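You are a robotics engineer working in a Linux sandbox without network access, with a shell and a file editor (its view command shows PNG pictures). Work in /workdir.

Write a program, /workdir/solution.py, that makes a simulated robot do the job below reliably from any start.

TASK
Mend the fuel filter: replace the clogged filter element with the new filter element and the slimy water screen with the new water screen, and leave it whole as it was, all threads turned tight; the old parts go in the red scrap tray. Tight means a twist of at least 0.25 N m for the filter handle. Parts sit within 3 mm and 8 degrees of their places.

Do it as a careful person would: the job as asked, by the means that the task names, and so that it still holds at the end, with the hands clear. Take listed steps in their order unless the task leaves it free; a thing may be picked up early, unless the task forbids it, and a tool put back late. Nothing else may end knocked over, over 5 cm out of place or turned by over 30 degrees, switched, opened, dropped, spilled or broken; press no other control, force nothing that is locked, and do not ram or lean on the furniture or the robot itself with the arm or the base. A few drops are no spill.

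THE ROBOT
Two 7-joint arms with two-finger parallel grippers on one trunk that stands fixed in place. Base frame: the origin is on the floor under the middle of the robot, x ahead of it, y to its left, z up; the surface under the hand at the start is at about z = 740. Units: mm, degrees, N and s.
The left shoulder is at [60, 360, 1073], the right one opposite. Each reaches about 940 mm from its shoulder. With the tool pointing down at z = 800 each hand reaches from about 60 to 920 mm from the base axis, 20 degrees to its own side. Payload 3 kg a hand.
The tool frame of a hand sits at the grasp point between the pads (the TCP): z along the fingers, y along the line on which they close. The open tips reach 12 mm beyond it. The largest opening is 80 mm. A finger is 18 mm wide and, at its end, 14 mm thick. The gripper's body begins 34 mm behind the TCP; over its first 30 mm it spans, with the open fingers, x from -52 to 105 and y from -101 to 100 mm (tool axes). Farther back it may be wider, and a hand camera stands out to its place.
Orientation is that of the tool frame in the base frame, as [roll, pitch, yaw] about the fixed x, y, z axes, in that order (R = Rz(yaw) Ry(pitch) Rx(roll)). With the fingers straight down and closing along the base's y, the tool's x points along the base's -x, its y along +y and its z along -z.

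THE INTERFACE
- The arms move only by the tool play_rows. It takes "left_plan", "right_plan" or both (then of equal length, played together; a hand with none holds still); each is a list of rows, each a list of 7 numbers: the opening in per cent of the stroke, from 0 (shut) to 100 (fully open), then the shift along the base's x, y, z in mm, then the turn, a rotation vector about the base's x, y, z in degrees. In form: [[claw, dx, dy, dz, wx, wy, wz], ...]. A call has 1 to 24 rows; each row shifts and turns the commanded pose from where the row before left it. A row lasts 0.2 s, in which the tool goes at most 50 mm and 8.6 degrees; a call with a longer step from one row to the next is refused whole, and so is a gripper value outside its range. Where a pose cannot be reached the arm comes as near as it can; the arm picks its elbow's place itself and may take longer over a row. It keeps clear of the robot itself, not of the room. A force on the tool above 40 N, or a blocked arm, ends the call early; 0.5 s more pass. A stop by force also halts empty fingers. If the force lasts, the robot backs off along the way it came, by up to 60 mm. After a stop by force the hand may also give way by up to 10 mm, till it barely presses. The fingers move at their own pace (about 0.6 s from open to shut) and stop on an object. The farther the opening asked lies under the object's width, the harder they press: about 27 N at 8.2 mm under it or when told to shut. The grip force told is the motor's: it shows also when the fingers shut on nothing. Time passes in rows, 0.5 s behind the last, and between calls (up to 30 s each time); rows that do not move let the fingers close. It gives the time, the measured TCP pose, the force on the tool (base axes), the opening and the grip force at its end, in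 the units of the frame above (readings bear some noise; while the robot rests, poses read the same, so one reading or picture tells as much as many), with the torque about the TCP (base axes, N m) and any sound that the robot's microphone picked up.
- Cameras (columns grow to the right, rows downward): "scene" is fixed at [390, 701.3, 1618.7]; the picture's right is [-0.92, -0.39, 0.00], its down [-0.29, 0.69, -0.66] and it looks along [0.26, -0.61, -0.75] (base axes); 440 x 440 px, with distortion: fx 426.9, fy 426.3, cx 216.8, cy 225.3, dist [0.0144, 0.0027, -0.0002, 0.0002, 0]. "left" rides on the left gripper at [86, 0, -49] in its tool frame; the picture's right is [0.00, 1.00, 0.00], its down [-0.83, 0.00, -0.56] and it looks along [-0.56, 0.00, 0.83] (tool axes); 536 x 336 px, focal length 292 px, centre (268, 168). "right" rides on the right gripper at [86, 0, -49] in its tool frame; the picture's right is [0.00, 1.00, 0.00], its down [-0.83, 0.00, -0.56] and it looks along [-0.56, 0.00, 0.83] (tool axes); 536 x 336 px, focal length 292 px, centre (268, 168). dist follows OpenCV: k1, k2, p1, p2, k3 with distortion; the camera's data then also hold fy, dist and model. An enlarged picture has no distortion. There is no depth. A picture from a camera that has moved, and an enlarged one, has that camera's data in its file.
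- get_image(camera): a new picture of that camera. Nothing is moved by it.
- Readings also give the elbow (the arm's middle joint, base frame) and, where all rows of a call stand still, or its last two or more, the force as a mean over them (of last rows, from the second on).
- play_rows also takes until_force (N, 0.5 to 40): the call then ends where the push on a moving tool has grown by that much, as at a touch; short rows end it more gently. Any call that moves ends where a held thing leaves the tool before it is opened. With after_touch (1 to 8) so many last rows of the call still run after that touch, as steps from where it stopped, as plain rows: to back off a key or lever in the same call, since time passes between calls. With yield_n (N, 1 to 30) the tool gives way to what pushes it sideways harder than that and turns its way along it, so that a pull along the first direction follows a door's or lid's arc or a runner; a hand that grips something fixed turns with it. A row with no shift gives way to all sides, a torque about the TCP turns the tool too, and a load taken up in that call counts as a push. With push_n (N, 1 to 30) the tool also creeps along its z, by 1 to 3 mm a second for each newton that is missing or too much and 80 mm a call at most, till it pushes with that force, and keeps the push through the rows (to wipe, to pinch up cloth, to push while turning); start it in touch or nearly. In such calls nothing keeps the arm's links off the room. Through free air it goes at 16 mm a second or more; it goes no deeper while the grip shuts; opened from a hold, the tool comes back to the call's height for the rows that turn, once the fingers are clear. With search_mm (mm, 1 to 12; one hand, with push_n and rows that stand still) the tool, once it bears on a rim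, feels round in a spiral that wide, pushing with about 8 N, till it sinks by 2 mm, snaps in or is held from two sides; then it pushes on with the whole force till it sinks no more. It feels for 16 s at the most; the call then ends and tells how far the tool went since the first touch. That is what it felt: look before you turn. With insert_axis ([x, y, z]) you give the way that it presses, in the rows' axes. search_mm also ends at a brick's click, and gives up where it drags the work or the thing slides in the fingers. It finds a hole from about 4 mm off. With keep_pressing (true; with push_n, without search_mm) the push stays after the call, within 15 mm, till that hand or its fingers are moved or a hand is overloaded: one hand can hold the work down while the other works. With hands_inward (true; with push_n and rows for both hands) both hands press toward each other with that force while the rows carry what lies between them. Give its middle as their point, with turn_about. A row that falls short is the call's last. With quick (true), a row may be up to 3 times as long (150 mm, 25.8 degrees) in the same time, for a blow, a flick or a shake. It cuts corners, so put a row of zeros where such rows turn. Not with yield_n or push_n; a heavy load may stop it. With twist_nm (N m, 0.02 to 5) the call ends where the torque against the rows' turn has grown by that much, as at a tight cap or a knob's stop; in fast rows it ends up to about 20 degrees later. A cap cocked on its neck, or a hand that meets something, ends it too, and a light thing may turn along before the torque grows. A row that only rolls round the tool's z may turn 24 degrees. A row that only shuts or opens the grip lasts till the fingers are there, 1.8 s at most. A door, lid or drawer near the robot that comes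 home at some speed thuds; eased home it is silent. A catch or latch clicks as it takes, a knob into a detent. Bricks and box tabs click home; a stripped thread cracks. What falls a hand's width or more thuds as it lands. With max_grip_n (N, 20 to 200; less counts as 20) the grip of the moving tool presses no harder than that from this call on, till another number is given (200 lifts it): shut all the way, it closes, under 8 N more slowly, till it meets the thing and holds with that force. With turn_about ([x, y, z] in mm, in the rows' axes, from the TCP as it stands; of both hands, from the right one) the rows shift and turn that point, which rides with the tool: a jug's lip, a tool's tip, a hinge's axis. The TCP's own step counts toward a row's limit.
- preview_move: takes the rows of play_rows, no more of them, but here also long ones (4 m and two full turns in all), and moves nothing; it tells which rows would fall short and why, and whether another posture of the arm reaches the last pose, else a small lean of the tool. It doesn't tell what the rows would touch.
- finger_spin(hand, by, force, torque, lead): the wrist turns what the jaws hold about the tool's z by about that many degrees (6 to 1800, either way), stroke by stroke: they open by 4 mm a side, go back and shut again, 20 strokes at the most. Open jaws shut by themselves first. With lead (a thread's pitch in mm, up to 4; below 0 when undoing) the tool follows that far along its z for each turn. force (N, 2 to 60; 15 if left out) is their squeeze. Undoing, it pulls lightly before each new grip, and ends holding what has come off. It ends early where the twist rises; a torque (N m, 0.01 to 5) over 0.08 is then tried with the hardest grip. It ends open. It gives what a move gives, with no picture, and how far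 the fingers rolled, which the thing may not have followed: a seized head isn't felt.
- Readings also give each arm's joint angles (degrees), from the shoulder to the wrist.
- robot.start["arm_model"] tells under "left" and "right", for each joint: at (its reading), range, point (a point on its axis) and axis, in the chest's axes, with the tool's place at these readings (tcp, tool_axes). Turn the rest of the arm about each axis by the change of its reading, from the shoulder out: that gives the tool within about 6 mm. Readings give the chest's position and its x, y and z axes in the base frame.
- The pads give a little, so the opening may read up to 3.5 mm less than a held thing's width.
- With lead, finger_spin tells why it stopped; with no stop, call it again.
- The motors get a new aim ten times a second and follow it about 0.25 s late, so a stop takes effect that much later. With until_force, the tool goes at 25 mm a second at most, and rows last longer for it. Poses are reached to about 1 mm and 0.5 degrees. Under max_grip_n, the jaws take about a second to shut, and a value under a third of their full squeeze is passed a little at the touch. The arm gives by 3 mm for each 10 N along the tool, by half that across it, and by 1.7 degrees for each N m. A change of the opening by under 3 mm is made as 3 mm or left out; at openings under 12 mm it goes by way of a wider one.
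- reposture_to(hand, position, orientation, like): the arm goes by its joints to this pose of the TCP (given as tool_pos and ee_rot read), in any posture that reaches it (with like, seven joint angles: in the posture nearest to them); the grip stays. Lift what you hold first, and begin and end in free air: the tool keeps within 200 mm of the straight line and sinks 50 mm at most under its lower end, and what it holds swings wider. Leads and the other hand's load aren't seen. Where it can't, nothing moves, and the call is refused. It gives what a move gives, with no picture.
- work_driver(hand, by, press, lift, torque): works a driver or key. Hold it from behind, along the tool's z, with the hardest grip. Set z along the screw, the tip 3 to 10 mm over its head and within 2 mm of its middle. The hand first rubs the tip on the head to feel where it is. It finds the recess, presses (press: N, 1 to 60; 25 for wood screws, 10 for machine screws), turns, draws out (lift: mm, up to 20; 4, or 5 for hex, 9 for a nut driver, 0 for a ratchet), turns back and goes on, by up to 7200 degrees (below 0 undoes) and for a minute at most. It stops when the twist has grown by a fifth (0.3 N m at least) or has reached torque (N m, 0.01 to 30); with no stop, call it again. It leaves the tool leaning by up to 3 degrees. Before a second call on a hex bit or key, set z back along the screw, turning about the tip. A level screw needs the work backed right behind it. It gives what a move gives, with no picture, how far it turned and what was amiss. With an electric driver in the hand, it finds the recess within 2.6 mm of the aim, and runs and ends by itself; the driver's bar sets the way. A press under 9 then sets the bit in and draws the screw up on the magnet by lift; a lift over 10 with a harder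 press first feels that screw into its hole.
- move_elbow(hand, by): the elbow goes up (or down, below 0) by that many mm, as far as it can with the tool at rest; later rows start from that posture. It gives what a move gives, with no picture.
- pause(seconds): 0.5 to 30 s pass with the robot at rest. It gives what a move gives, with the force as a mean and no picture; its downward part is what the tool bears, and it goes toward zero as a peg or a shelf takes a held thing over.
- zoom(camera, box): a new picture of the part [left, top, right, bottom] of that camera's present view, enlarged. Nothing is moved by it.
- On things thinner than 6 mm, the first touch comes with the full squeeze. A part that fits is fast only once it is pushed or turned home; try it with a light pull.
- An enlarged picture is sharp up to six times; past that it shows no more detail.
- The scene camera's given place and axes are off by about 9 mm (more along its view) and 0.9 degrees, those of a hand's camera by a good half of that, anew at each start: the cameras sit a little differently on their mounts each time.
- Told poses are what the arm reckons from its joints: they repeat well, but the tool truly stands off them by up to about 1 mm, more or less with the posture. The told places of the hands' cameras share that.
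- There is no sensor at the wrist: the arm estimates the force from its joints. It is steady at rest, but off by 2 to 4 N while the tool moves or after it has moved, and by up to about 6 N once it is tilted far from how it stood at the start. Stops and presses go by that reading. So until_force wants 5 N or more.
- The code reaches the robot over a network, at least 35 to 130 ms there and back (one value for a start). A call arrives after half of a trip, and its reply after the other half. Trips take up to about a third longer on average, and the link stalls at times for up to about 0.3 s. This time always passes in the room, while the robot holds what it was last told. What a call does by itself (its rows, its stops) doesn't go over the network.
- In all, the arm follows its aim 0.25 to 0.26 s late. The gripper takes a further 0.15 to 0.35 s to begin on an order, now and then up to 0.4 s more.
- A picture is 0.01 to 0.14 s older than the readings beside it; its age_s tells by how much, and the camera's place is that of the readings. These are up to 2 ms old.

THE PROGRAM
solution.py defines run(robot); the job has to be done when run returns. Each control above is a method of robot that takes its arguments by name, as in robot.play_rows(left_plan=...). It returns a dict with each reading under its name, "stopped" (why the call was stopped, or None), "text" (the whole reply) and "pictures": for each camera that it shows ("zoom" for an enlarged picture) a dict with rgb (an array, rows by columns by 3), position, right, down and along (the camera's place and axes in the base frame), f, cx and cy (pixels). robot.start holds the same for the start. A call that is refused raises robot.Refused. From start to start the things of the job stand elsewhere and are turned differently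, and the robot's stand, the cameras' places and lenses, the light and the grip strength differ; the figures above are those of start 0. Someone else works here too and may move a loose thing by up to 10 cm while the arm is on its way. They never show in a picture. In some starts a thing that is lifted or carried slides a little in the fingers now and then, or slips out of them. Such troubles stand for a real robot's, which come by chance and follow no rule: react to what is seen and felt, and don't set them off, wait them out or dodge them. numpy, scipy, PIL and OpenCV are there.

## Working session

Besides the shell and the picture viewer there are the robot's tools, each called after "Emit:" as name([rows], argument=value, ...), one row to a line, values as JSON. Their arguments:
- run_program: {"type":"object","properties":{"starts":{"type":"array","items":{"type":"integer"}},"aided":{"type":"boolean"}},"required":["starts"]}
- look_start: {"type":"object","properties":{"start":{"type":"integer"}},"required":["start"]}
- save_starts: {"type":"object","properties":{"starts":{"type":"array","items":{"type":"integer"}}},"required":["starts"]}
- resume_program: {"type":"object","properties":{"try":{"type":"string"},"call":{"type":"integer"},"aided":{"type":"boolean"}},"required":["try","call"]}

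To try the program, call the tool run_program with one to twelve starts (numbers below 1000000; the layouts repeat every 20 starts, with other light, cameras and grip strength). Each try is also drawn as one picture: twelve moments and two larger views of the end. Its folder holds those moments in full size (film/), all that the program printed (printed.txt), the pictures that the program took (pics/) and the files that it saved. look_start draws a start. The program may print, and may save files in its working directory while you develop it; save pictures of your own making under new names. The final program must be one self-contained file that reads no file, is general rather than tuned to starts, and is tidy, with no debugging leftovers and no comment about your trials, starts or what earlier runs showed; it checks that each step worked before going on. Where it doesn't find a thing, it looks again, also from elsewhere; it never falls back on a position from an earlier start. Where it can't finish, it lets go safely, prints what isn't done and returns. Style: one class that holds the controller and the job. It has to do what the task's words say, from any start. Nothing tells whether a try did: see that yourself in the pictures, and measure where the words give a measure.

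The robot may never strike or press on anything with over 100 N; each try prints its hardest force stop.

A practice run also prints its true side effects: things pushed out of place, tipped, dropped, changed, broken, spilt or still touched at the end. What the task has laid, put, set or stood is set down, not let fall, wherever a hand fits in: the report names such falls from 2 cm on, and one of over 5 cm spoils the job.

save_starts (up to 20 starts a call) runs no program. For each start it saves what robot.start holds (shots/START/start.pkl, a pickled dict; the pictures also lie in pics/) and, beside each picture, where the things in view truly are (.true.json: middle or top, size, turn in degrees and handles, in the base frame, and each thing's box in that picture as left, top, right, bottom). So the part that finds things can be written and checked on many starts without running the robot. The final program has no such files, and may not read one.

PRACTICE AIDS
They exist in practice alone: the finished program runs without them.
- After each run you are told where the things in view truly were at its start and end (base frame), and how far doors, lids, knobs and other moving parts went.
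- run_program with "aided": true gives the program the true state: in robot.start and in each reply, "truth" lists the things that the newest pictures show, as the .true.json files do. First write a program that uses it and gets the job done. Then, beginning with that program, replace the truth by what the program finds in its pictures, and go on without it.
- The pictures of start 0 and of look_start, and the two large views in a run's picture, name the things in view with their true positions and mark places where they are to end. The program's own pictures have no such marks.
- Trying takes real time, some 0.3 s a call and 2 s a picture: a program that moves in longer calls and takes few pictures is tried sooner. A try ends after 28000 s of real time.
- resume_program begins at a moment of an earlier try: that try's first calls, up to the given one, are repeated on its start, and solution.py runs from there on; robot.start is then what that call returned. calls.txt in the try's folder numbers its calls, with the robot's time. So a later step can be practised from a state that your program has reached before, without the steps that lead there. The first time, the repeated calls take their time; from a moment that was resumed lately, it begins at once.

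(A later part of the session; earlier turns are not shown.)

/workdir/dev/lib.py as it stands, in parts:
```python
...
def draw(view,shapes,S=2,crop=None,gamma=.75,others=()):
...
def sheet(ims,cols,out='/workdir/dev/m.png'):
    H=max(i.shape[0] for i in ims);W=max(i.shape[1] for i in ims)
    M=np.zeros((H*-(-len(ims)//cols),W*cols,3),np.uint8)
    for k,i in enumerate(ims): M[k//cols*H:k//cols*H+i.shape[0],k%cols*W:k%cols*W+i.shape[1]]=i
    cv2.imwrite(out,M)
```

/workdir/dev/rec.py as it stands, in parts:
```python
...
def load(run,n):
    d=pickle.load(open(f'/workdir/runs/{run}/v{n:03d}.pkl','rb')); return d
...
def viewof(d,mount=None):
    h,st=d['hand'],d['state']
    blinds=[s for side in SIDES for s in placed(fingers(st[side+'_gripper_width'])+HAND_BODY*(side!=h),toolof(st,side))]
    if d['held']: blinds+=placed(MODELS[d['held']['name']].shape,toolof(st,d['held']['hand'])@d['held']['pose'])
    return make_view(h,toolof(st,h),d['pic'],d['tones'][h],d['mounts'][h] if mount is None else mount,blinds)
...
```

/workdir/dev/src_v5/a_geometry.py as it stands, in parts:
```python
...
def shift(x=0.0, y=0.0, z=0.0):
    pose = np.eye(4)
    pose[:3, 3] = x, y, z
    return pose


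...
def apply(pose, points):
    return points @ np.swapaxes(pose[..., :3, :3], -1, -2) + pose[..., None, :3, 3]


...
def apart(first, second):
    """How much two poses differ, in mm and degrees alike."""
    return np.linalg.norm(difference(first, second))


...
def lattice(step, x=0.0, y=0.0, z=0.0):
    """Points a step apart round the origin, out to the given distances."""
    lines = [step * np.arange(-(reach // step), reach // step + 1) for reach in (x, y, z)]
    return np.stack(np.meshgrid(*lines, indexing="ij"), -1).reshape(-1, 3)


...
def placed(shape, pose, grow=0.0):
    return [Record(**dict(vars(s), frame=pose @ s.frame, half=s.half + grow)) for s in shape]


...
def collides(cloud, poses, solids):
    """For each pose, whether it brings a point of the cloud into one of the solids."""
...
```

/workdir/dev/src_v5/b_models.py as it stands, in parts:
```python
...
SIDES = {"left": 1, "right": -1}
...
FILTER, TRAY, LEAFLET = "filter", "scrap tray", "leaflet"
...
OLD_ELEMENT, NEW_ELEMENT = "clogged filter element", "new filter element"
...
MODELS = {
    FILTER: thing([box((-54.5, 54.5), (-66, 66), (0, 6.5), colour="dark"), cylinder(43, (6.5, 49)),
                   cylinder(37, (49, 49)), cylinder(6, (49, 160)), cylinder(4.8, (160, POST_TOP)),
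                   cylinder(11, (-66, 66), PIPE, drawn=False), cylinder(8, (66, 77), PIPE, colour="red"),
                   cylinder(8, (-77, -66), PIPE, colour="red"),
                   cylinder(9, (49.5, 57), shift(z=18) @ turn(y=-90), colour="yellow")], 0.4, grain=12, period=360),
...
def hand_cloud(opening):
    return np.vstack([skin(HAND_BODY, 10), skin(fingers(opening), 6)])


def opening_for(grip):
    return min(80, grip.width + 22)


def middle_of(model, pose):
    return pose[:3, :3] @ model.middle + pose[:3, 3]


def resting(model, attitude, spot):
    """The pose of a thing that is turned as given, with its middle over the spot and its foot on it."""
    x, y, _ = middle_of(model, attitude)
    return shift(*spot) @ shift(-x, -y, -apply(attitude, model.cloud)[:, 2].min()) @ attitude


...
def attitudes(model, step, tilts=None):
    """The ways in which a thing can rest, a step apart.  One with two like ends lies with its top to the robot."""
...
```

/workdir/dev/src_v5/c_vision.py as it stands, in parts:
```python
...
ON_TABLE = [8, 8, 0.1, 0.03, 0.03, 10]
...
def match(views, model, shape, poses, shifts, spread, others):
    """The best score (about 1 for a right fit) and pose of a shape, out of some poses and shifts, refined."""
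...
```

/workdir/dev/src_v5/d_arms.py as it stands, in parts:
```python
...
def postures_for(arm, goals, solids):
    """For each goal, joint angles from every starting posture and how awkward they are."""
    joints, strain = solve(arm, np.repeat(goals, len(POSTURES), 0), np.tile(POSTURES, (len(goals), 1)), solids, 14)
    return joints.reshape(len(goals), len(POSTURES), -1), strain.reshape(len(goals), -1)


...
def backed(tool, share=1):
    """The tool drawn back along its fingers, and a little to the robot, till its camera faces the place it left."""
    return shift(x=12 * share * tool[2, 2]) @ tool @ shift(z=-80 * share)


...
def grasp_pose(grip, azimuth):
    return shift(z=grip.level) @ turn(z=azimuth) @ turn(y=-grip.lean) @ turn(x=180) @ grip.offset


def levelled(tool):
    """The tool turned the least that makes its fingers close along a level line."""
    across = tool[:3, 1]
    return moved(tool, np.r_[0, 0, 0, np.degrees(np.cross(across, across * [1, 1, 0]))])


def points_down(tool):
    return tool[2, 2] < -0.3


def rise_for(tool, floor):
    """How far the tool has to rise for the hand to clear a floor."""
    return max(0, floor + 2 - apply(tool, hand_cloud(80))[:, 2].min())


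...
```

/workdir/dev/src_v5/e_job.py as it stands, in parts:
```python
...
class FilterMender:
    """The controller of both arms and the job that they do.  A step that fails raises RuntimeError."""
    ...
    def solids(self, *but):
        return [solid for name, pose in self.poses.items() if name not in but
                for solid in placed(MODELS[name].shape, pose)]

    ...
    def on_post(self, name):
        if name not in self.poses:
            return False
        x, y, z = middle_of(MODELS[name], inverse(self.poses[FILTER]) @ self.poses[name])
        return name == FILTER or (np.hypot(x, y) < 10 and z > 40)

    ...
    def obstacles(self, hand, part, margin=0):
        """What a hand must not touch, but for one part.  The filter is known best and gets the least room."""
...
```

```bash
cd /workdir && cat dev/tplan.py && cat dev/lib.py && cat dev/treplay.py && cat dev/drops.py && ls dev
```

```text
exec(open('/workdir/dev/rec.py').read())
P=pickle.load(open('dev/poses.pkl','rb'))
def desc(p): return f"{p.held.hand[0]}{p.held.grip.lean}/{round(np.degrees(np.arctan2(*p.way[0][1::-1,0])))}"
class Sim(Fake):
    out=''
    def survey(self): pass
    def choose(self,name,grips,place,spin=0):
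        t=time.time(); p,L=next(((p,L) for L in (COMFORT,np.inf) for g in grips for p in self.plans(name,g,place,spin,L)),(None,0)); dt=time.time()-t
        self.out+=f"|{name.split()[-1][:3]}>{str(place)[:2]} {desc(p) if p else 'NONE'}{'*' if L>1e3 else ''}{f' {dt:.0f}s' if dt>4 else ''}"
        return p
    def pick_up(self,p): self.held=p.held; self.at_=p.way[-1]; del self.poses[p.held.name]
    def deliver(self,place):
        h=self.held; self.held=None; c=next(self.carries(h,self.at_,self.set_downs(h,place),place)); self.note(h.name,c.pose)
        if place==ASIDE: self.out+=f' {c.pose[0,3]:.0f},{c.pose[1,3]:.0f}'+(f' T{tilt_of(c.pose):.0f}' if tilt_of(c.pose)>1 else '')
    def unscrew(self):
        p=self.choose(HANDLE,MODELS[HANDLE].usual,None,180); self.pick_up(p); self.at_=shift(z=25)@self.at_; self.deliver(ASIDE)
    def tighten(self): self.choose(HANDLE,MODELS[HANDLE].usual,None,-200); self.tight=True
def one(s):
    m=Sim(s); m.poses=dict(P[s]); m.look_from(LOOKOUTS[0]); t=time.time()
    try:
        for k in range(20):
            if not m.advance(): break
    except (RuntimeError,StopIteration) as e: m.out+=f' !!{e!r}'
    return f'{s} {time.time()-t:.0f}s '+m.out
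if __name__=='__main__':
    for r in pmap(one,[int(a) for a in sys.argv[1:]] or range(20,40)): print(r)
import glob,pickle,json,sys,time
src=''.join(open(f).read() for f in sorted(glob.glob('/workdir/src/*.py')))
exec(compile(src,'/workdir/dev/_all.py','exec')); open('/workdir/dev/_all.py','w').write(src)
np.set_printoptions(precision=1,suppress=True,linewidth=160)
def rgb_of(view):
    L,b,g=np.moveaxis(view.image/120,-1,0); L=np.exp(L); b=b*L; g=g*L; L=L-20; G=L+g/1.5*2/3; s=3*L-G
    return np.clip(np.dstack([(s+b/1.5)/2,G,(s-b/1.5)/2]),0,255).astype(np.uint8)
def draw(view,shapes,S=2,crop=None,gamma=.75,others=()):
    im=cv2.resize((255*(rgb_of(view)/255)**gamma).astype(np.uint8),None,fx=S,fy=S,interpolation=cv2.INTER_CUBIC)
    allp=[]
    for sh in shapes:
        l=seen_outline(view,sh,list(others),4); px,n=l.pixels,l.normals; o,c=find_edges(view,px,n,2); allp.append(px)
        for q,ok in zip((px+.5)*S,(c>.3)&(abs(o)<1.2)): cv2.circle(im,(int(q[0]),int(q[1])),1,(0,255,0) if ok else (0,0,255),-1)
    if crop:
        px=np.vstack(allp)
        if len(px)==0: return np.zeros((crop,crop,3),np.uint8)
        c=(px.min(0)+px.max(0))/2*S; r=max(np.ptp(px,axis=0).max()*S/2*1.3,20)
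        im=cv2.warpAffine(im,np.array([[1,0,r-c[0]],[0,1,r-c[1]]])*crop/(2*r),(crop,crop),flags=cv2.INTER_LINEAR)
    return im
def sheet(ims,cols,out='/workdir/dev/m.png'):
    H=max(i.shape[0] for i in ims);W=max(i.shape[1] for i in ims)
    M=np.zeros((H*-(-len(ims)//cols),W*cols,3),np.uint8)
    for k,i in enumerate(ims): M[k//cols*H:k//cols*H+i.shape[0],k%cols*W:k%cols*W+i.shape[1]]=i
    cv2.imwrite(out,M)
exec(open('/workdir/dev/rec.py').read())
class Replay(FilterMender):
    """spot_thing on the home views saved just before picture n"""
    def __init__(s,run,n,name):
        st=pickle.load(open(f'/workdir/shots/{int(run.split("start")[1])%20}/start.pkl','rb')); super().__init__(Record(start=st))
        s.ds={}; k=n
        while len(s.ds)<2:
            d=load(run,k); k-=1
            if d['box'] is None: s.ds.setdefault(d['hand'],d)
        s.zooms=[]
        for j in range(k+3,k+30):
            try: z=load(run,j)
            except FileNotFoundError: break
            if z['box'] is None: break
            s.zooms.append(z)
        d=load(run,n); s.poses=dict(d['poses']); s.poses.pop(name,None); s.mounts=d['mounts']; s.truth=d['truth']
        s.views=[s.look(h) for h in SIDES]; s.table=bare_table(s.views,30)
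    def look(s,hand,part=None):
        d=dict(s.ds[hand])
        if part:
            for z in s.zooms:
                if z['hand']==hand and np.abs(np.array(z['box'])-part).max()<6: return viewof(z)
            p=dict(d['pic']); S=536/(part[2]-part[0])
            p['rgb']=cv2.warpAffine(p['rgb'],np.array([[S,0,(.5-part[0])*S-.5],[0,S,(.5-part[1])*S-.5]]),(536,336),flags=cv2.INTER_CUBIC)
            p.update(f=p['f']*S,cx=(p['cx']-part[0])*S,cy=(p['cy']-part[1])*S); d['pic']=p
        return viewof(d)
    def recognise(s,name,views,guess):
        t=time.time(); sc,p=super().recognise(name,views,guess); s.ims.append(draw(views[0],[placed(MODELS[name].shape,p)],crop=200) if views else np.zeros((200,200,3),np.uint8))
        print(f'    {sc:.2f}',middle_of(MODELS[name],p),f'tilt {tilt_of(p):.0f} {time.time()-t:.1f}s',guess[2] is ASKEW); return sc,p
if __name__=='__main__':
  Replay.ims=[]
  for run,n,name,last in [('022_start66',75,NEW_SCREEN,(721,-77,955)),('022_start66',86,NEW_SCREEN,(721,-77,955)),('022_start64',57,NEW_SCREEN,(610,-168,936)),('022_start74',53,OLD_SCREEN,(787,60,950)),('022_start62',33,SPRING,(640,8,947))]:
    m=Replay(run,n,name); m.last_places[name]=np.array(last,float); t=m.truth[name]; print(run,name,t['centre'],t.get('tilt'))
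    sc,p=m.spot_thing(name); print('  ->',round(sc,2),middle_of(MODELS[name],p),round(tilt_of(p)))
  sheet(Replay.ims,9)
import re,glob,pickle,sys,numpy as np
np.set_printoptions(precision=0,suppress=True)
for f in sorted(sum((glob.glob(f'/workdir/runs/{p}*/log.txt') for p in sys.argv[1:]),[])):
    L=open(f).read().splitlines(); run=f.split('/')[-2]; F=None; forced=False; pin=None
    for i,l in enumerate(L):
        m=re.match(r'filter \[(.*?)\]',l)
        if m: F=np.array(m[1].split(),float)
        if l.startswith('TORTURE'): forced=True
        m=re.match(r'MISHAP RuntimeError: the (.*) is not in the fingers',l)
        if m:
            name=m[1]; v=next((int(re.match(r'  rec v(\d+)',x)[1]) for x in L[i:] if x.startswith('  rec v') and name in x),None)
            z=next((re.search(r'z=\[(.*?)\]',x)[1] for x in L[i::-1] if 'z=[' in x),'')
            t=None
            for k in range(v or 999,(v or 0)+12):
                try: d=pickle.load(open(f'/workdir/runs/{run}/v{k:03d}.pkl','rb'))
                except FileNotFoundError: break
                t0=d['truth'].get(name)
                t=t0; break
            print(run,'forced ' if forced else 'natural',name,'| at',z if not forced else '','|',t and (np.array(t['centre'])-[*F[:2],740],t.get('tilt'))); forced=False
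_all.py
base.py
base2.py
build.py
cal.pkl
cal.py
cal2.pkl
cal_v2.pkl
cases.pkl
col.py
collect.py
collect2.py
dims.py
dims2.py
drops.py
ed.py
exp012.py
kin.py
lib.py
log.py
m.png
m2.png
map.py
mkset.py
mont.py
poses.pkl
raw.pkl
rec.py
res.pkl
scenesA.png
scenesB.png
src_v1
src_v2
src_v3
src_v4
src_v5
st.py
states.pkl
stats.py
t.py
t2.py
tab.py
tdrop.out
tdrop.py
tdrop2.out
tfind.py
theld.py
torture.py
tplan.out
tplan.py
treplay.py
tset.py
tune.py
twhy.py
wrist.py
```

```bash
cd /workdir && ls runs/024_start83 | grep -v '^v' ; cat runs/024_start83/printed.txt; grep -v '^  rec\|post shift' runs/024_start83/log.txt | cut -c1-220 | head -80
```

```text
calls.txt
film
film.png
log.txt
pics
printed.txt
solution.py
Mishap: the filter cover is not in the fingers.
Mishap: the clogged filter element is not in the fingers.
Mishap: the clogged filter element is not in the fingers.
The filter is mended, and the old parts are scrapped.
filter [640.1  60.9 740.1] err [0.1 0.8 0.1 0. ] scores [ 70. 162. 187.  78.  82.  84.] {'left': array([-3.4,  1.3,  0.3,  0.3,  0.2, -0. ]), 'right': array([ -3.4,  -0.6, -12. ,   0.1,   0.4,  -0.4])}
[47] t=87 plan filter handle -> None cpu=0.1 ('left', 18, 0, 90, [66.0, -51.0, -42.0, 138.0, -31.0, 86.0, -50.0], [])
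   [55] t=100 left z=[640.3, 59.0, 919.4] F=[2.3, -2.7, -1.8] Tz=-0.06 w=21.8 {'until_force': 8} stopped in row 3 (left hand): the force on the tool changed by as much 
   [63] t=111 left z=[640.1, 59.4, 920.7] F=[1.7, -1.8, -0.5] Tz=-0.09 w=21.8 {'until_force': 8} stopped in row 3 (left hand): the force on the tool changed by as much 
   [70] t=122 left z=[640.3, 59.0, 920.7] F=[0.6, -2.1, -1.4] Tz=-0.01 w=21.8 {'until_force': 8} stopped in row 3 (left hand): the force on the tool changed by as much 
   [76] t=132 left z=[640.2, 59.5, 921.9] F=[1.2, -2.3, -2.9] Tz=-0.08 w=21.8 {'until_force': 8} stopped in row 3 (left hand): the force on the tool changed by as much 
   [84] t=145 left z=[640.2, 59.5, 923.0] F=[1.7, -2.1, -0.9] Tz=-0.13 w=21.8 {'until_force': 8} stopped in row 3 (left hand): the force on the tool changed by as much 
   [91] t=156 left z=[640.2, 59.3, 923.0] F=[0.8, -2.0, -1.2] Tz=-0.02 w=21.8 {'until_force': 8} stopped in row 3 (left hand): the force on the tool changed by as much 
   [98] t=168 left z=[640.3, 59.4, 924.0] F=[1.8, -2.3, -1.8] Tz=-0.02 w=21.8 {'until_force': 8} stopped in row 3 (left hand): the force on the tool changed by as much 
   [106] t=180 left z=[640.1, 59.7, 925.2] F=[0.5, -2.7, 0.0] Tz=0.01 w=21.8 {'until_force': 8} stopped in row 3 (left hand): the force on the tool changed by as much 
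   [117] t=200 left z=[449.7, 99.9, 758.3] F=[-1.4, 0.4, 0.3] Tz=0.03 w=21.8 {'until_force': 7} stopped in row 20 (left hand): the force on the tool changed by as muc 
  release filter handle [449.7  99.9 758.3] [-1.4, 0.4, 0.3]
[127] t=215 plan filter cover -> table cpu=1.1 ('right', 117.5, 0, -165, [-16.0, -38.0, 20.0, 140.0, 13.0, 77.0, -18.0], array([ 770. , -170. ,  857.5]))
  pinch filter cover 31.4 23.0 [-0.9, 0.5, 0.5]
TORTURE drop filter cover at [ 638.9   59.5 1045.4]
MISHAP RuntimeError: the filter cover is not in the fingers [139]
[148] t=242 plan filter cover -> table cpu=1.1 ('right', 117.5, 0, -75, [-15.0, -38.0, 19.0, 140.0, 12.0, 77.0, -107.0], array([ 770. , -170. ,  857.5]))
  pinch filter cover 31.4 24.5 [-1.0, 0.7, -0.9]
   [161] t=264 right z=[770.9, -170.0, 857.8] F=[-0.1, 0.3, -1.1] Tz=0.19 w=31.4 {'until_force': 7} stopped in row 22 (right hand): the force on the tool changed by as mu 
  release filter cover [ 770.9 -170.   857.8] [-0.1, 0.3, -1.1]
[171] t=276 plan spring plate -> table cpu=1.0 ('left', 20, 0, -165, [-15.0, -38.0, 20.0, 140.0, 12.0, 77.0, 13.0], array([690., 330., 760.]))
  pinch spring plate 25.2 24.1 [-1.0, 1.7, -0.6]
   [184] t=295 left z=[689.8, 330.5, 759.5] F=[-0.7, 1.0, 0.3] Tz=0.02 w=25.2 {'until_force': 7} stopped in row 21 (left hand): the force on the tool changed by as muc 
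  release spring plate [689.8 330.5 759.5] [-0.7, 1.0, 0.3]
[194] t=308 plan clogged filter element -> scrap tray cpu=1.2 ('left', 46, 50, 60, [-3.0, -34.0, 6.0, 140.0, -49.0, 57.0, -96.0], array([525.2, 240.5, 790. ]))
  pinch clogged filter element 55.2 23.8 [-0.6, 0.1, 1.0]
TORTURE drop clogged filter element at [638.1  61.8 974.1]
MISHAP RuntimeError: the clogged filter element is not in the fingers [206]
[216] t=338 plan clogged filter element -> scrap tray cpu=1.2 ('left', 46, 50, -76, [-24.0, -40.0, 28.0, 138.0, 69.0, 77.0, 86.0], array([525.2, 240.5, 790. ]))
  pinch clogged filter element 54.9 24.0 [-2.5, 0.9, 0.8]
TORTURE drop clogged filter element at [525.1 240.7 925.2]
MISHAP RuntimeError: the clogged filter element is not in the fingers [227]
[236] t=368 plan slimy water screen -> scrap tray cpu=0.4 ('left', 21, 25, -120, [7.0, -34.0, -1.0, 135.0, 64.0, 107.0, 71.0], array([506.2, 319.2, 765. ]))
  pinch slimy water screen 52.9 23.7 [0.4, -0.1, -0.3]
  tray same True held err [-1.  -1.1  0.   0. ]
   [252] t=391 left z=[506.9, 319.5, 764.6] F=[0.8, 1.0, -0.9] Tz=0.07 w=52.6 {'until_force': 7} stopped in row 21 (left hand): the force on the tool changed by as muc 
  release slimy water screen [506.9 319.5 764.6] [0.8, 1.0, -0.9]
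[263] t=403 plan clogged filter element -> scrap tray cpu=0.7 ('left', 46, 50, -56, [-38.0, -44.0, 40.0, 138.0, 77.0, 68.0, 96.0], array([525.2, 240.5, 790. ]))
  pinch clogged filter element 55.2 24.0 [-0.1, 1.2, -2.7]
  tray same True held err [-0.5  2.  -0.2  0.3]
   [277] t=424 left z=[525.1, 240.3, 789.7] F=[-0.4, 0.8, -1.1] Tz=0.03 w=55.2 {'until_force': 7} stopped in row 22 (left hand): the force on the tool changed by as muc 
  release clogged filter element [525.1 240.3 789.7] [-0.4, 0.8, -1.1]
[288] t=437 plan new water screen -> post cpu=0.2 ('left', 21, 50, -120, [7.0, -35.0, 1.0, 136.0, 46.0, 99.0, 67.0], array([640.1,  60.8, 803.1]))
  pinch new water screen 52.6 23.2 [1.1, 0.6, 0.2]
  release new water screen [641.1  61.9 802.4] [2.4, 4.5, 3.4]
[317] t=481 plan new filter element -> post cpu=0.4 ('left', 46, 50, 75, [77.0, -57.0, -42.0, 135.0, -80.0, 117.0, -69.0], array([640.1,  60.8, 852.1]))
  pinch new filter element 55.2 23.8 [-1.7, -0.6, 0.4]
   [335] t=510 left z=[639.8, 60.3, 851.8] F=[-0.7, 0.2, 0.3] Tz=-0.28 w=55.2 {'until_force': 7} stopped in row 3 (left hand): the force on the tool changed by as much 
  release new filter element [639.8  60.3 851.8] [-0.7, 0.2, 0.3]
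[346] t=522 plan spring plate -> post cpu=0.3 ('left', 20, 0, 135, [-35.0, -44.0, 34.0, 139.0, 24.0, 81.0, -58.0], array([640.1,  60.8, 882.1]))
  pinch spring plate 24.9 23.9 [-0.9, -0.5, -1.4]
   [362] t=545 left z=[639.9, 60.5, 882.3] F=[-0.2, 0.5, -0.3] Tz=0.12 w=24.9 {'until_force': 7} stopped in row 4 (left hand): the force on the tool changed by as much 
  release spring plate [639.9  60.5 882.3] [-0.2, 0.5, -0.3]
[372] t=556 plan filter cover -> post cpu=0.3 ('right', 117.5, 0, -135, [-29.0, -42.0, 30.0, 139.0, 20.0, 79.0, -54.0], array([640.1,  60.8, 899.6]))
  pinch filter cover 31.6 22.6 [0.0, 0.3, -0.4]
  release filter cover [639.4  60.6 899.4] [-1.7, -0.5, 3.8]
[400] t=599 plan filter handle -> post cpu=0.3 ('left', 18, 0, 92, [68.0, -52.0, -43.0, 138.0, -32.0, 86.0, -47.0], array([640.1,  60.8, 919.1]))
  release filter handle [640.3  62.2 924.3] [2.9, 1.5, 2.1]
[424] t=628 plan filter handle -> None cpu=0.2 ('left', 18, 0, 91, [-12.0, -37.0, 18.0, 140.0, 11.0, 76.0, -90.0], [])
   [487] t=728 left z=[640.7, 60.6, 918.8] F=[-2.0, -0.9, -0.6] Tz=0.22 w=21.8 {'twist_nm': 0.5} stopped in row 10 (left hand): the torque grew by the amount asked; th 
end t 741.4 cpu 63.757246192 calls 498 pics 91
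```

```bash
cd /workdir && for s in 81 86; do cat runs/024_start$s/printed.txt; grep -v 'post shift' runs/024_start$s/log.txt | cut -c1-200 | grep -A14 'TORTURE drop \(slimy\|clogged\)' | head -60; done
```

```text
Mishap: the spring plate is not in the fingers.
Mishap: the slimy water screen is not in the fingers.
Mishap: the slimy water screen is not in the fingers.
The filter is mended, and the old parts are scrapped.
TORTURE drop slimy water screen at [734.8 290.3 841. ]
MISHAP RuntimeError: the slimy water screen is not in the fingers [226]
  rec v56 slimy water screen n=1 s=1.18 at [732.9 291.4 756. ] err [-0.1 -0.6 -0.   0. ]
[235] t=403 plan slimy water screen -> scrap tray cpu=0.3 ('left', 21, 25, -39, [-118.0, 47.0, 138.0, 142.0, -29.0, 53.0, -182.0], array([734.8, 290.9, 765. ]))
  rec v57 slimy water screen n=1 s=1.05 at [734.2 291.8 755.9] err [ 1.2 -0.2 -0.1  0. ]
  pinch slimy water screen 52.6 27.1 [-0.5, -4.1, 1.7]
TORTURE drop slimy water screen at [734.3 291.5 809.5]
MISHAP RuntimeError: the slimy water screen is not in the fingers [247]
  rec v60 slimy water screen n=1 s=1.16 at [733.7 292.3 756. ] err [-0.3 -0.7 -0.   0. ]
[255] t=432 plan slimy water screen -> scrap tray cpu=0.4 ('left', 21, 25, -122, [16.0, -35.0, -5.0, 138.0, 21.0, 86.0, 67.0], array([734.8, 290.9, 765. ]))
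  rec v61 slimy water screen n=1 s=1.11 at [734.5 293.  756. ] err [ 0.5 -0.  -0.   0. ]
  pinch slimy water screen 52.9 27.1 [-0.9, -1.7, -1.4]
  rec v63 scrap tray n=2 s=0.96 at [735.6 264.4 757.5] err [-1.4  1.4  0.5  0. ]
  tray same True held err [-0.5 -0.2 -0.6 -0.5]
   [269] t=451 left z=[735.1, 291.0, 764.1] F=[1.4, -0.8, -2.1] Tz=0.15 w=52.9 {'until_force': 7} stopped in row 22 (left hand): the force on the tool changed by as muc 
  release slimy water screen [735.1 291.  764.1] [1.4, -0.8, -2.1]
  rec v64 slimy water screen n=1 s=1.06 at [736.1 291.2 756. ] err [ 0.1  0.2 -0.   0. ]
[279] t=464 plan new water screen -> post cpu=0.2 ('right', 21, 50, 60, [-2.0, -33.0, 15.0, 140.0, 60.0, 50.0, 102.0], array([740.7,  10.5, 803.3]))
  rec v67 new water screen n=1 s=1.21 at [ 774.8 -162.4  752. ] err [-1.2 -0.4 -0.   0. ]
  pinch new water screen 52.6 26.6 [1.0, 1.5, 1.3]
   [299] t=497 right z=[739.2, 10.1, 803.3] F=[-2.5, -3.0, 2.4] Tz=0.34 w=52.6 {'until_force': 7} stopped in row 16 (right hand): the force on the tool changed by as mu 
Mishap: the filter handle is not in the fingers.
Mishap: the spring plate is not in the fingers.
Mishap: the clogged filter element is not in the fingers.
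Mishap: the clogged filter element is not in the fingers.
Mishap: the filter cover is not in the fingers.
The filter is mended, and the old parts are scrapped.
TORTURE drop clogged filter element at [639.1 -40.2 973.6]
MISHAP RuntimeError: the clogged filter element is not in the fingers [199]
  rec v52 clogged filter element n=2 s=1.06 at [640.2 -40.  833.3] err [ 0.2  0.  -0.7  0.3]
[208] t=336 plan clogged filter element -> scrap tray cpu=1.4 ('left', 46, 50, -120, [8.0, -35.0, 0.0, 136.0, 46.0, 99.0, 67.0], array([649.2, 190. , 790. ]))
  rec v53 clogged filter element n=1 s=0.94 at [639.1 -39.5 832.5] err [-0.9  0.5 -1.5  0.3]
  pinch clogged filter element 55.2 45.2 [0.2, 1.8, -2.5]
   [220] t=355 left z=[649.2, 190.3, 837.7] F=[0.5, 1.9, -1.5] Tz=0.13 w=45.0 {} stopped in row 5 (left hand): the held thing left the tool; the comman 
MISHAP RuntimeError: the clogged filter element is not in the fingers [220]
  rec v57 clogged filter element n=2 s=0.98 at [654.6 192.4 771.8] err [-0.4 -0.6 -0.2  0. ]
[229] t=372 plan slimy water screen -> scrap tray cpu=0.6 ('left', 21, 25, 0, [48.0, -30.0, -41.0, 130.0, -94.0, 17.0, -100.0], array([612.8, 262.4, 765. ]))
  rec v58 slimy water screen n=1 s=1.12 at [639.7 -39.9 792.7] err [-0.3  0.1 -1.3  0.2]
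  pinch slimy water screen 52.6 43.2 [-0.2, 0.9, -0.3]
  rec v60 scrap tray n=2 s=0.90 at [627.9 238.5 757.5] err [0.9 1.5 0.5 0. ]
  tray same True held err [ 2.8  0.  -0.8  0.2]
   [247] t=399 left z=[613.8, 262.4, 764.3] F=[-1.1, 1.2, -1.4] Tz=-0.06 w=52.9 {'until_force': 7} stopped in row 22 (left hand): the force on the tool changed by as muc 
```

```bash
cd /workdir && export OMP_NUM_THREADS=1 OPENBLAS_NUM_THREADS=1 && cat dev/rec.py && grep -v 'post shift' runs/024_start78/log.txt | cut -c1-200 | tail -25 && grep -v 'post shift' runs/024_start82/log.txt | cut -c1-200 | grep -B6 -A6 'None$' | head -60
```

```text
exec(open('/workdir/dev/lib.py').read())
def load(run,n):
    d=pickle.load(open(f'/workdir/runs/{run}/v{n:03d}.pkl','rb')); return d
def toolof(st,h):
    T=shift(*st[h+'_tool_pos']); T[:3,:3]=Rotation.from_euler('xyz',st[h+'_ee_rot'],degrees=True).as_matrix(); return T
def viewof(d,mount=None):
    h,st=d['hand'],d['state']
    blinds=[s for side in SIDES for s in placed(fingers(st[side+'_gripper_width'])+HAND_BODY*(side!=h),toolof(st,side))]
    if d['held']: blinds+=placed(MODELS[d['held']['name']].shape,toolof(st,d['held']['hand'])@d['held']['pose'])
    return make_view(h,toolof(st,h),d['pic'],d['tones'][h],d['mounts'][h] if mount is None else mount,blinds)
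WHOLE=MODELS[FILTER].shape+[s for n in CLOGGED[:-1] for s in placed(MODELS[n].shape,shift(z=MODELS[n].seat))]
def Fof(d): return shift(*d['truth'][OLD_SCREEN]['centre'][:2],740)
import os
def runof(s): return sorted(glob.glob(f'/workdir/runs/01[56]_start{s}'))[-1].split('/')[-1]
def allviews(run):
    return [load(run,int(f[-7:-4])) for f in sorted(glob.glob(f'/workdir/runs/{run}/v*.pkl'))]
def pmap(f,xs):
    import multiprocessing as mp
    with mp.get_context('fork').Pool(2) as p: return p.map(f,list(xs),1)
class Fake(FilterMender):
    def __init__(self,s):
        ds=allviews(runof(s)); k=[i for i,d in enumerate(ds) if FILTER in d['poses']][0]
        st=pickle.load(open(f'/workdir/shots/{s%20}/start.pkl','rb')); super().__init__(Record(start=st))
        self.poses[FILTER],self.mounts=pickle.load(open('/workdir/dev/cal.pkl','rb'))[s]
        self.poses.update({n:self.seat(n) for n in CLOGGED}); self.truth=ds[-1]['truth']
        self.sets=[dict(zip(SIDES,ds[k+2*i:k+2*i+2])) for i in range(3)]; self.at=0; self.log=[]; self.look_from(LOOKOUTS[0])
    def look_from(self,l):
        self.at=min(2,int(np.abs(LOOKOUTS-l).sum(1).argmin())); self.views=[self.look(h) for h in SIDES]
        self.table=np.unique(np.vstack([self.table,bare_table(self.views,30)]),axis=0)
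    def look(self,hand,part=None):
        d=dict(self.sets[self.at][hand])
        if part:
            p=dict(d['pic']); S=536/(part[2]-part[0])
            p['rgb']=cv2.warpAffine(p['rgb'],np.array([[S,0,(.5-part[0])*S-.5],[0,S,(.5-part[1])*S-.5]]),(536,336),flags=cv2.INTER_CUBIC)
            p.update(f=p['f']*S,cx=(p['cx']-part[0])*S,cy=(p['cy']-part[1])*S); d['pic']=p
        return viewof(d,self.mounts[hand])
    def recognise(self,name,views,guess):
        s,p=super().recognise(name,views,guess); self.log.append((name,self.at,s*ramp(max(share_seen(v,MODELS[name],p,self.solids(name)) for v in self.views),0,.85),p)); return s,p
    def true_xy(self,name):
        t=self.truth.get(name); return None if t is None else np.array((t.get('top') or t['centre'])[:2])
def true_centre(t): return np.array(t['centre'],float)
def heldviews(pattern):
    out=[]
    for r in sorted(glob.glob('/workdir/runs/'+pattern)):
        r=r.split('/')[-1]
        for f in sorted(glob.glob(f'/workdir/runs/{r}/v*.pkl')):
            d=pickle.load(open(f,'rb'))
            if d['held'] and d['held']['hand']==d['hand'] and d['box'] is None: out.append((r,int(f[-7:-4]),d))
    return out
def nominal(d):
    g=d['held']['grip']; return inverse(grasp_pose(Record(**g),g['azimuths'][0]))
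  rec v275 clogged filter element n=2 s=0.20 at [611.1  48.1 768. ] err [-54.9 -69.9   1.  -90. ]
  rec v277 clogged filter element n=2 s=0.19 at [598.8  55.8 772.4] err [-67.2 -62.2   5.4  15.7]
  rec v280 clogged filter element n=1 s=0.95 at [664.3 118.3 767.9] err [-1.7  0.3  0.9  0. ]
  rec v281 clogged filter element n=1 s=0.43 at [649.9 123.8 778.4] err [-16.1   5.8  11.4 -53.9]
  rec v282 clogged filter element n=1 s=0.32 at [690.  316.4 772. ] err [ 24.  198.4   5.   -0. ]
  rec v283 clogged filter element n=1 s=0.29 at [675.3 309.1 778.2] err [  9.3 191.1  11.2  14.5]
  rec v284 clogged filter element n=1 s=0.14 at [647.2  80.4 768. ] err [-18.8 -37.6   1.   -0. ]
  rec v285 clogged filter element n=1 s=0.18 at [646.7  73.3 778.6] err [-19.3 -44.7  11.6 -54.5]
  rec v286 clogged filter element n=1 s=0.28 at [646.  303.2 772. ] err [-20.  185.2   5.  -90. ]
  rec v287 clogged filter element n=1 s=0.36 at [643.6 307.9 777.1] err [-22.4 189.9  10.1 -72.1]
  rec v290 clogged filter element n=1 s=0.30 at [658.5  83.8 768. ] err [ -7.5 -34.2   1.    0. ]
  rec v291 clogged filter element n=1 s=0.38 at [657.1  77.3 776.6] err [ -8.9 -40.7   9.6 -16.6]
  rec v292 clogged filter element n=1 s=0.92 at [664.7 119.5 767.9] err [-1.3  1.5  0.9  0. ]
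  rec v293 clogged filter element n=1 s=0.54 at [663.9 135.9 776.5] err [-2.1 17.9  9.5 11.2]
  rec v294 clogged filter element n=1 s=0.24 at [621.5  88.3 768. ] err [-44.5 -29.7   1.   -0. ]
  rec v295 clogged filter element n=1 s=0.38 at [620.5  69.8 778.5] err [-45.5 -48.2  11.5 -59.1]
  rec v296 clogged filter element n=1 s=0.18 at [651.3 151.8 772. ] err [-14.7  33.8   5.  -90. ]
  rec v297 clogged filter element n=1 s=0.33 at [651.9 148.8 779.1] err [-14.1  30.8  12.1 -20.6]
  rec v300 clogged filter element n=1 s=0.96 at [665.3 116.9 767.9] err [-0.7 -1.1  0.9 -0. ]
  rec v301 clogged filter element n=1 s=0.52 at [663.5 117.8 769.5] err [-2.5 -0.2  2.5 14.4]
  rec v302 clogged filter element n=1 s=0.11 at [606.3  59.9 768. ] err [-59.7 -58.1   1.  -90. ]
  rec v303 clogged filter element n=1 s=0.18 at [611.8  82.2 778. ] err [-54.2 -35.8  11.  -53.4]
  rec v305 clogged filter element n=2 s=0.18 at [652.5  67.2 768. ] err [-13.5 -50.8   1.    0. ]
  rec v307 clogged filter element n=2 s=0.16 at [647.9  71.  778.2] err [-18.1 -47.   11.2 -53.6]
  rec v308 clogged filter element n=1 s=0.13 at [850.4 597.2 768. ] err [184.4 479.2   1.   -0. ]
  rec v207 slimy water screen n=2 s=0.68 at [598.5 136.9 769.9] err [ -1.5  -1.1  -1.1 -98.7]
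  rec v208 slimy water screen n=1 s=0.13 at [737.1 257.5 752. ] err [ 137.1  119.5  -19.  -137. ]
  rec v209 slimy water screen n=1 s=0.23 at [699.8 277.8 770.8] err [ 99.8 139.8  -0.2 -36. ]
  rec v210 slimy water screen n=1 s=0.14 at [977.7 -58.  767. ] err [ 377.7 -196.    -4.   -47. ]
  rec v211 slimy water screen n=1 s=0.14 at [590.9 193.4 752. ] err [  -9.1   55.4  -19.  -137. ]
  rec v212 slimy water screen n=1 s=0.44 at [582.9 199.9 771. ] err [-17.1  61.9  -0.  -71.4]
[428] t=674 plan slimy water screen -> scrap tray cpu=0.5 None
[428] t=674 plan slimy water screen -> table cpu=0.5 None
MISHAP RuntimeError: neither hand can take the slimy water screen [428]
  rec v214 slimy water screen n=2 s=0.37 at [596.3 131.1 756. ] err [  -3.7   -6.9  -15.  -137. ]
  rec v216 slimy water screen n=2 s=0.65 at [598.5 137.  770. ] err [ -1.5  -1.   -1.  -98.7]
  rec v217 slimy water screen n=1 s=0.06 at [724.9 258.4 767. ] err [124.9 120.4  -4.  -47. ]
  rec v218 slimy water screen n=1 s=0.26 at [695.5 280.2 768.3] err [ 95.5 142.2  -2.7 -59.8]
  rec v219 slimy water screen n=1 s=0.04 at [983.2 -74.3 767. ] err [ 383.2 -212.3   -4.   -47. ]
--
  rec v279 slimy water screen n=1 s=0.30 at [591.8 178.7 767. ] err [ -8.2  40.7  -4.  -47. ]
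  rec v280 slimy water screen n=1 s=0.67 at [591.6 207.5 769.4] err [ -8.4  69.5  -1.6 -31.1]
  rec v281 slimy water screen n=1 s=0.25 at [801.8 147.9 767. ] err [201.8   9.9  -4.  -47. ]
  rec v282 slimy water screen n=1 s=0.39 at [809.7 148.9 763.2] err [ 209.7   10.9   -7.8 -102.1]
  rec v284 slimy water screen n=2 s=0.25 at [807.  95. 767.] err [207. -43.  -4. -47.]
  rec v286 slimy water screen n=2 s=0.36 at [814.6  83.8 768.8] err [214.6 -54.2  -2.2 -32.9]
[516] t=785 plan slimy water screen -> scrap tray cpu=0.8 None
[516] t=785 plan slimy water screen -> table cpu=0.8 None
MISHAP RuntimeError: neither hand can take the slimy water screen [516]
  rec v289 slimy water screen n=1 s=0.14 at [978.1 -57.9 767. ] err [ 378.1 -195.9   -4.   -47. ]
  rec v291 slimy water screen n=2 s=0.39 at [596.4 131.6 756. ] err [  -3.6   -6.4  -15.  -137. ]
  rec v293 slimy water screen n=2 s=0.41 at [590.9 133.5 762.9] err [  -9.1   -4.5   -8.1 -120.7]
  rec v295 slimy water screen n=2 s=0.27 at [599.  134.7 756. ] err [  -1.    -3.3  -15.  -137. ]
  rec v297 slimy water screen n=2 s=0.39 at [591.6 134.8 761.9] err [  -8.4   -3.2   -9.1 -121.4]
```

```bash
cd /workdir && export OMP_NUM_THREADS=1 OPENBLAS_NUM_THREADS=1 && cat > dev/t.py <<'E'
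exec(open('/workdir/dev/rec.py').read())
import collections
run='024_start78'
n=max(int(f[-7:-4]) for f in glob.glob(f'runs/{run}/v*.pkl'))
ds=[load(run,k) for k in range(n-60,n+1)]
print([ (k,OLD_ELEMENT in d['poses']) for k,d in enumerate(ds)][::6])
d=ds[-1]; print({k:v[:3,3].round() for k,v in d['poses'].items()}); print(d['truth'][OLD_ELEMENT])
st=pickle.load(open('/workdir/shots/18/start.pkl','rb')); m=FilterMender(Record(start=st)); m.poses=dict(d['poses'])
d3=load(run,300); v=viewof(d3); model=MODELS[OLD_ELEMENT]
sc,pose=match([v],model,model.shape,[resting(model,a,(666,118,740)) for a in attitudes(model,15,(90,))],lattice(4,12,12),ON_TABLE,m.solids())
print(sc,pose); name=OLD_ELEMENT; m.poses[name]=pose
for g in model.usual+model.spare:
    why=collections.Counter()
    for az in g.azimuths:
        grasp=grasp_pose(g,az); tool=levelled(pose@grasp); rise=rise_for(tool,apply(pose,model.cloud)[:,2].min())
        if apart(tool,pose@grasp)>(7.5 if len(g.azimuths)>2 else 15) or not points_down(tool): continue
        if rise>7: why['rise']+=1; continue
        T=shift(z=rise)@tool; hit=[]
        for n in m.poses:
            room=0 if m.on_post(n) or n==name else {TRAY:np.array([4,4,0]),LEAFLET:15}.get(n,7)
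            if collides(hand_cloud(opening_for(g)),[backed(T,k) for k in (0,.4,1)],placed(MODELS[n].shape,m.poses[n],room)).any(): hit.append(n.split()[-1][:4])
        if hit: why['+'.join(hit)]+=1; continue
        r=[np.isfinite(postures_for(m.arms[h],[T],m.obstacles(h,name))[1]).any() for h in SIDES]
        why['reach' if not any(r) else 'OK']+=1
    if why: print('   ',g.level,g.lean,dict(why))
im=np.full((450,450,3),255,np.uint8); c=middle_of(model,pose)
for n,p in m.poses.items():
    for q in apply(p,MODELS[n].cloud): cv2.circle(im,(int(225-(q[1]-c[1])),int(225-(q[0]-c[0]))),1,(0,0,255) if n==name else (0,int(min(255,q[2]-740)),0),-1)
sheet([im,draw(v,[placed(model.shape,pose)],S=1)],2)
E
python dev/t.py
```

```text
[(0, False), (6, False), (12, False), (18, False), (24, False), (30, False), (36, False), (42, False), (48, False), (54, False), (60, False)]
{'filter': array([640.,  10., 740.]), 'leaflet': array([905., 187., 741.]), 'scrap tray': array([690., 254., 740.]), 'new water screen': array([ 456., -108.,  740.]), 'new filter element': array([ 730., -328.,  740.]), 'filter handle': array([541.,  26., 751.]), 'filter cover': array([ 771., -170.,  740.]), 'spring plate': array([441.,  -2., 740.]), 'slimy water screen': array([665., 310., 744.])}
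{'name': 'clogged filter element', 'centre': [666.0, 118.0, 767.0], 'size': [56.0, 56.0, 56.0], 'yaw': -55.0, 'tilt': 90, 'foot_top_z': [735.0, 800.0], 't': None}
0.9582955465601878 [[  0.6   0.   -0.8 688.3]
 [ -0.8   0.   -0.6 133. ]
 [ -0.    1.    0.  767.9]
 [  0.    0.    0.    1. ]]
    46 50 {'filt+tray+hand': 1}
    46 55 {'filt+tray+hand': 1}
    46 60 {'filt+tray': 1}
    46 65 {'filt+tray': 1}
    46 20 {'rise': 1}
    46 -20 {'rise': 1}
    46 35 {'rise': 1}
    46 45 {'rise': 1}
    46 60 {'filt+tray': 1}
    46 70 {'filt+tray': 1}
    46 -35 {'filt+tray': 1}
    46 -45 {'filt+tray': 1}
    46 -60 {'filt+tray': 1}
    28 90 {'tray': 1}
    28 110 {'tray': 1}
    28 -110 {'tray': 1}
    28.0 90 {'filt+leaf+tray': 1, 'filt+tray': 6, 'rise': 2}
    28.0 -90 {'rise': 2, 'filt+tray': 7}
```

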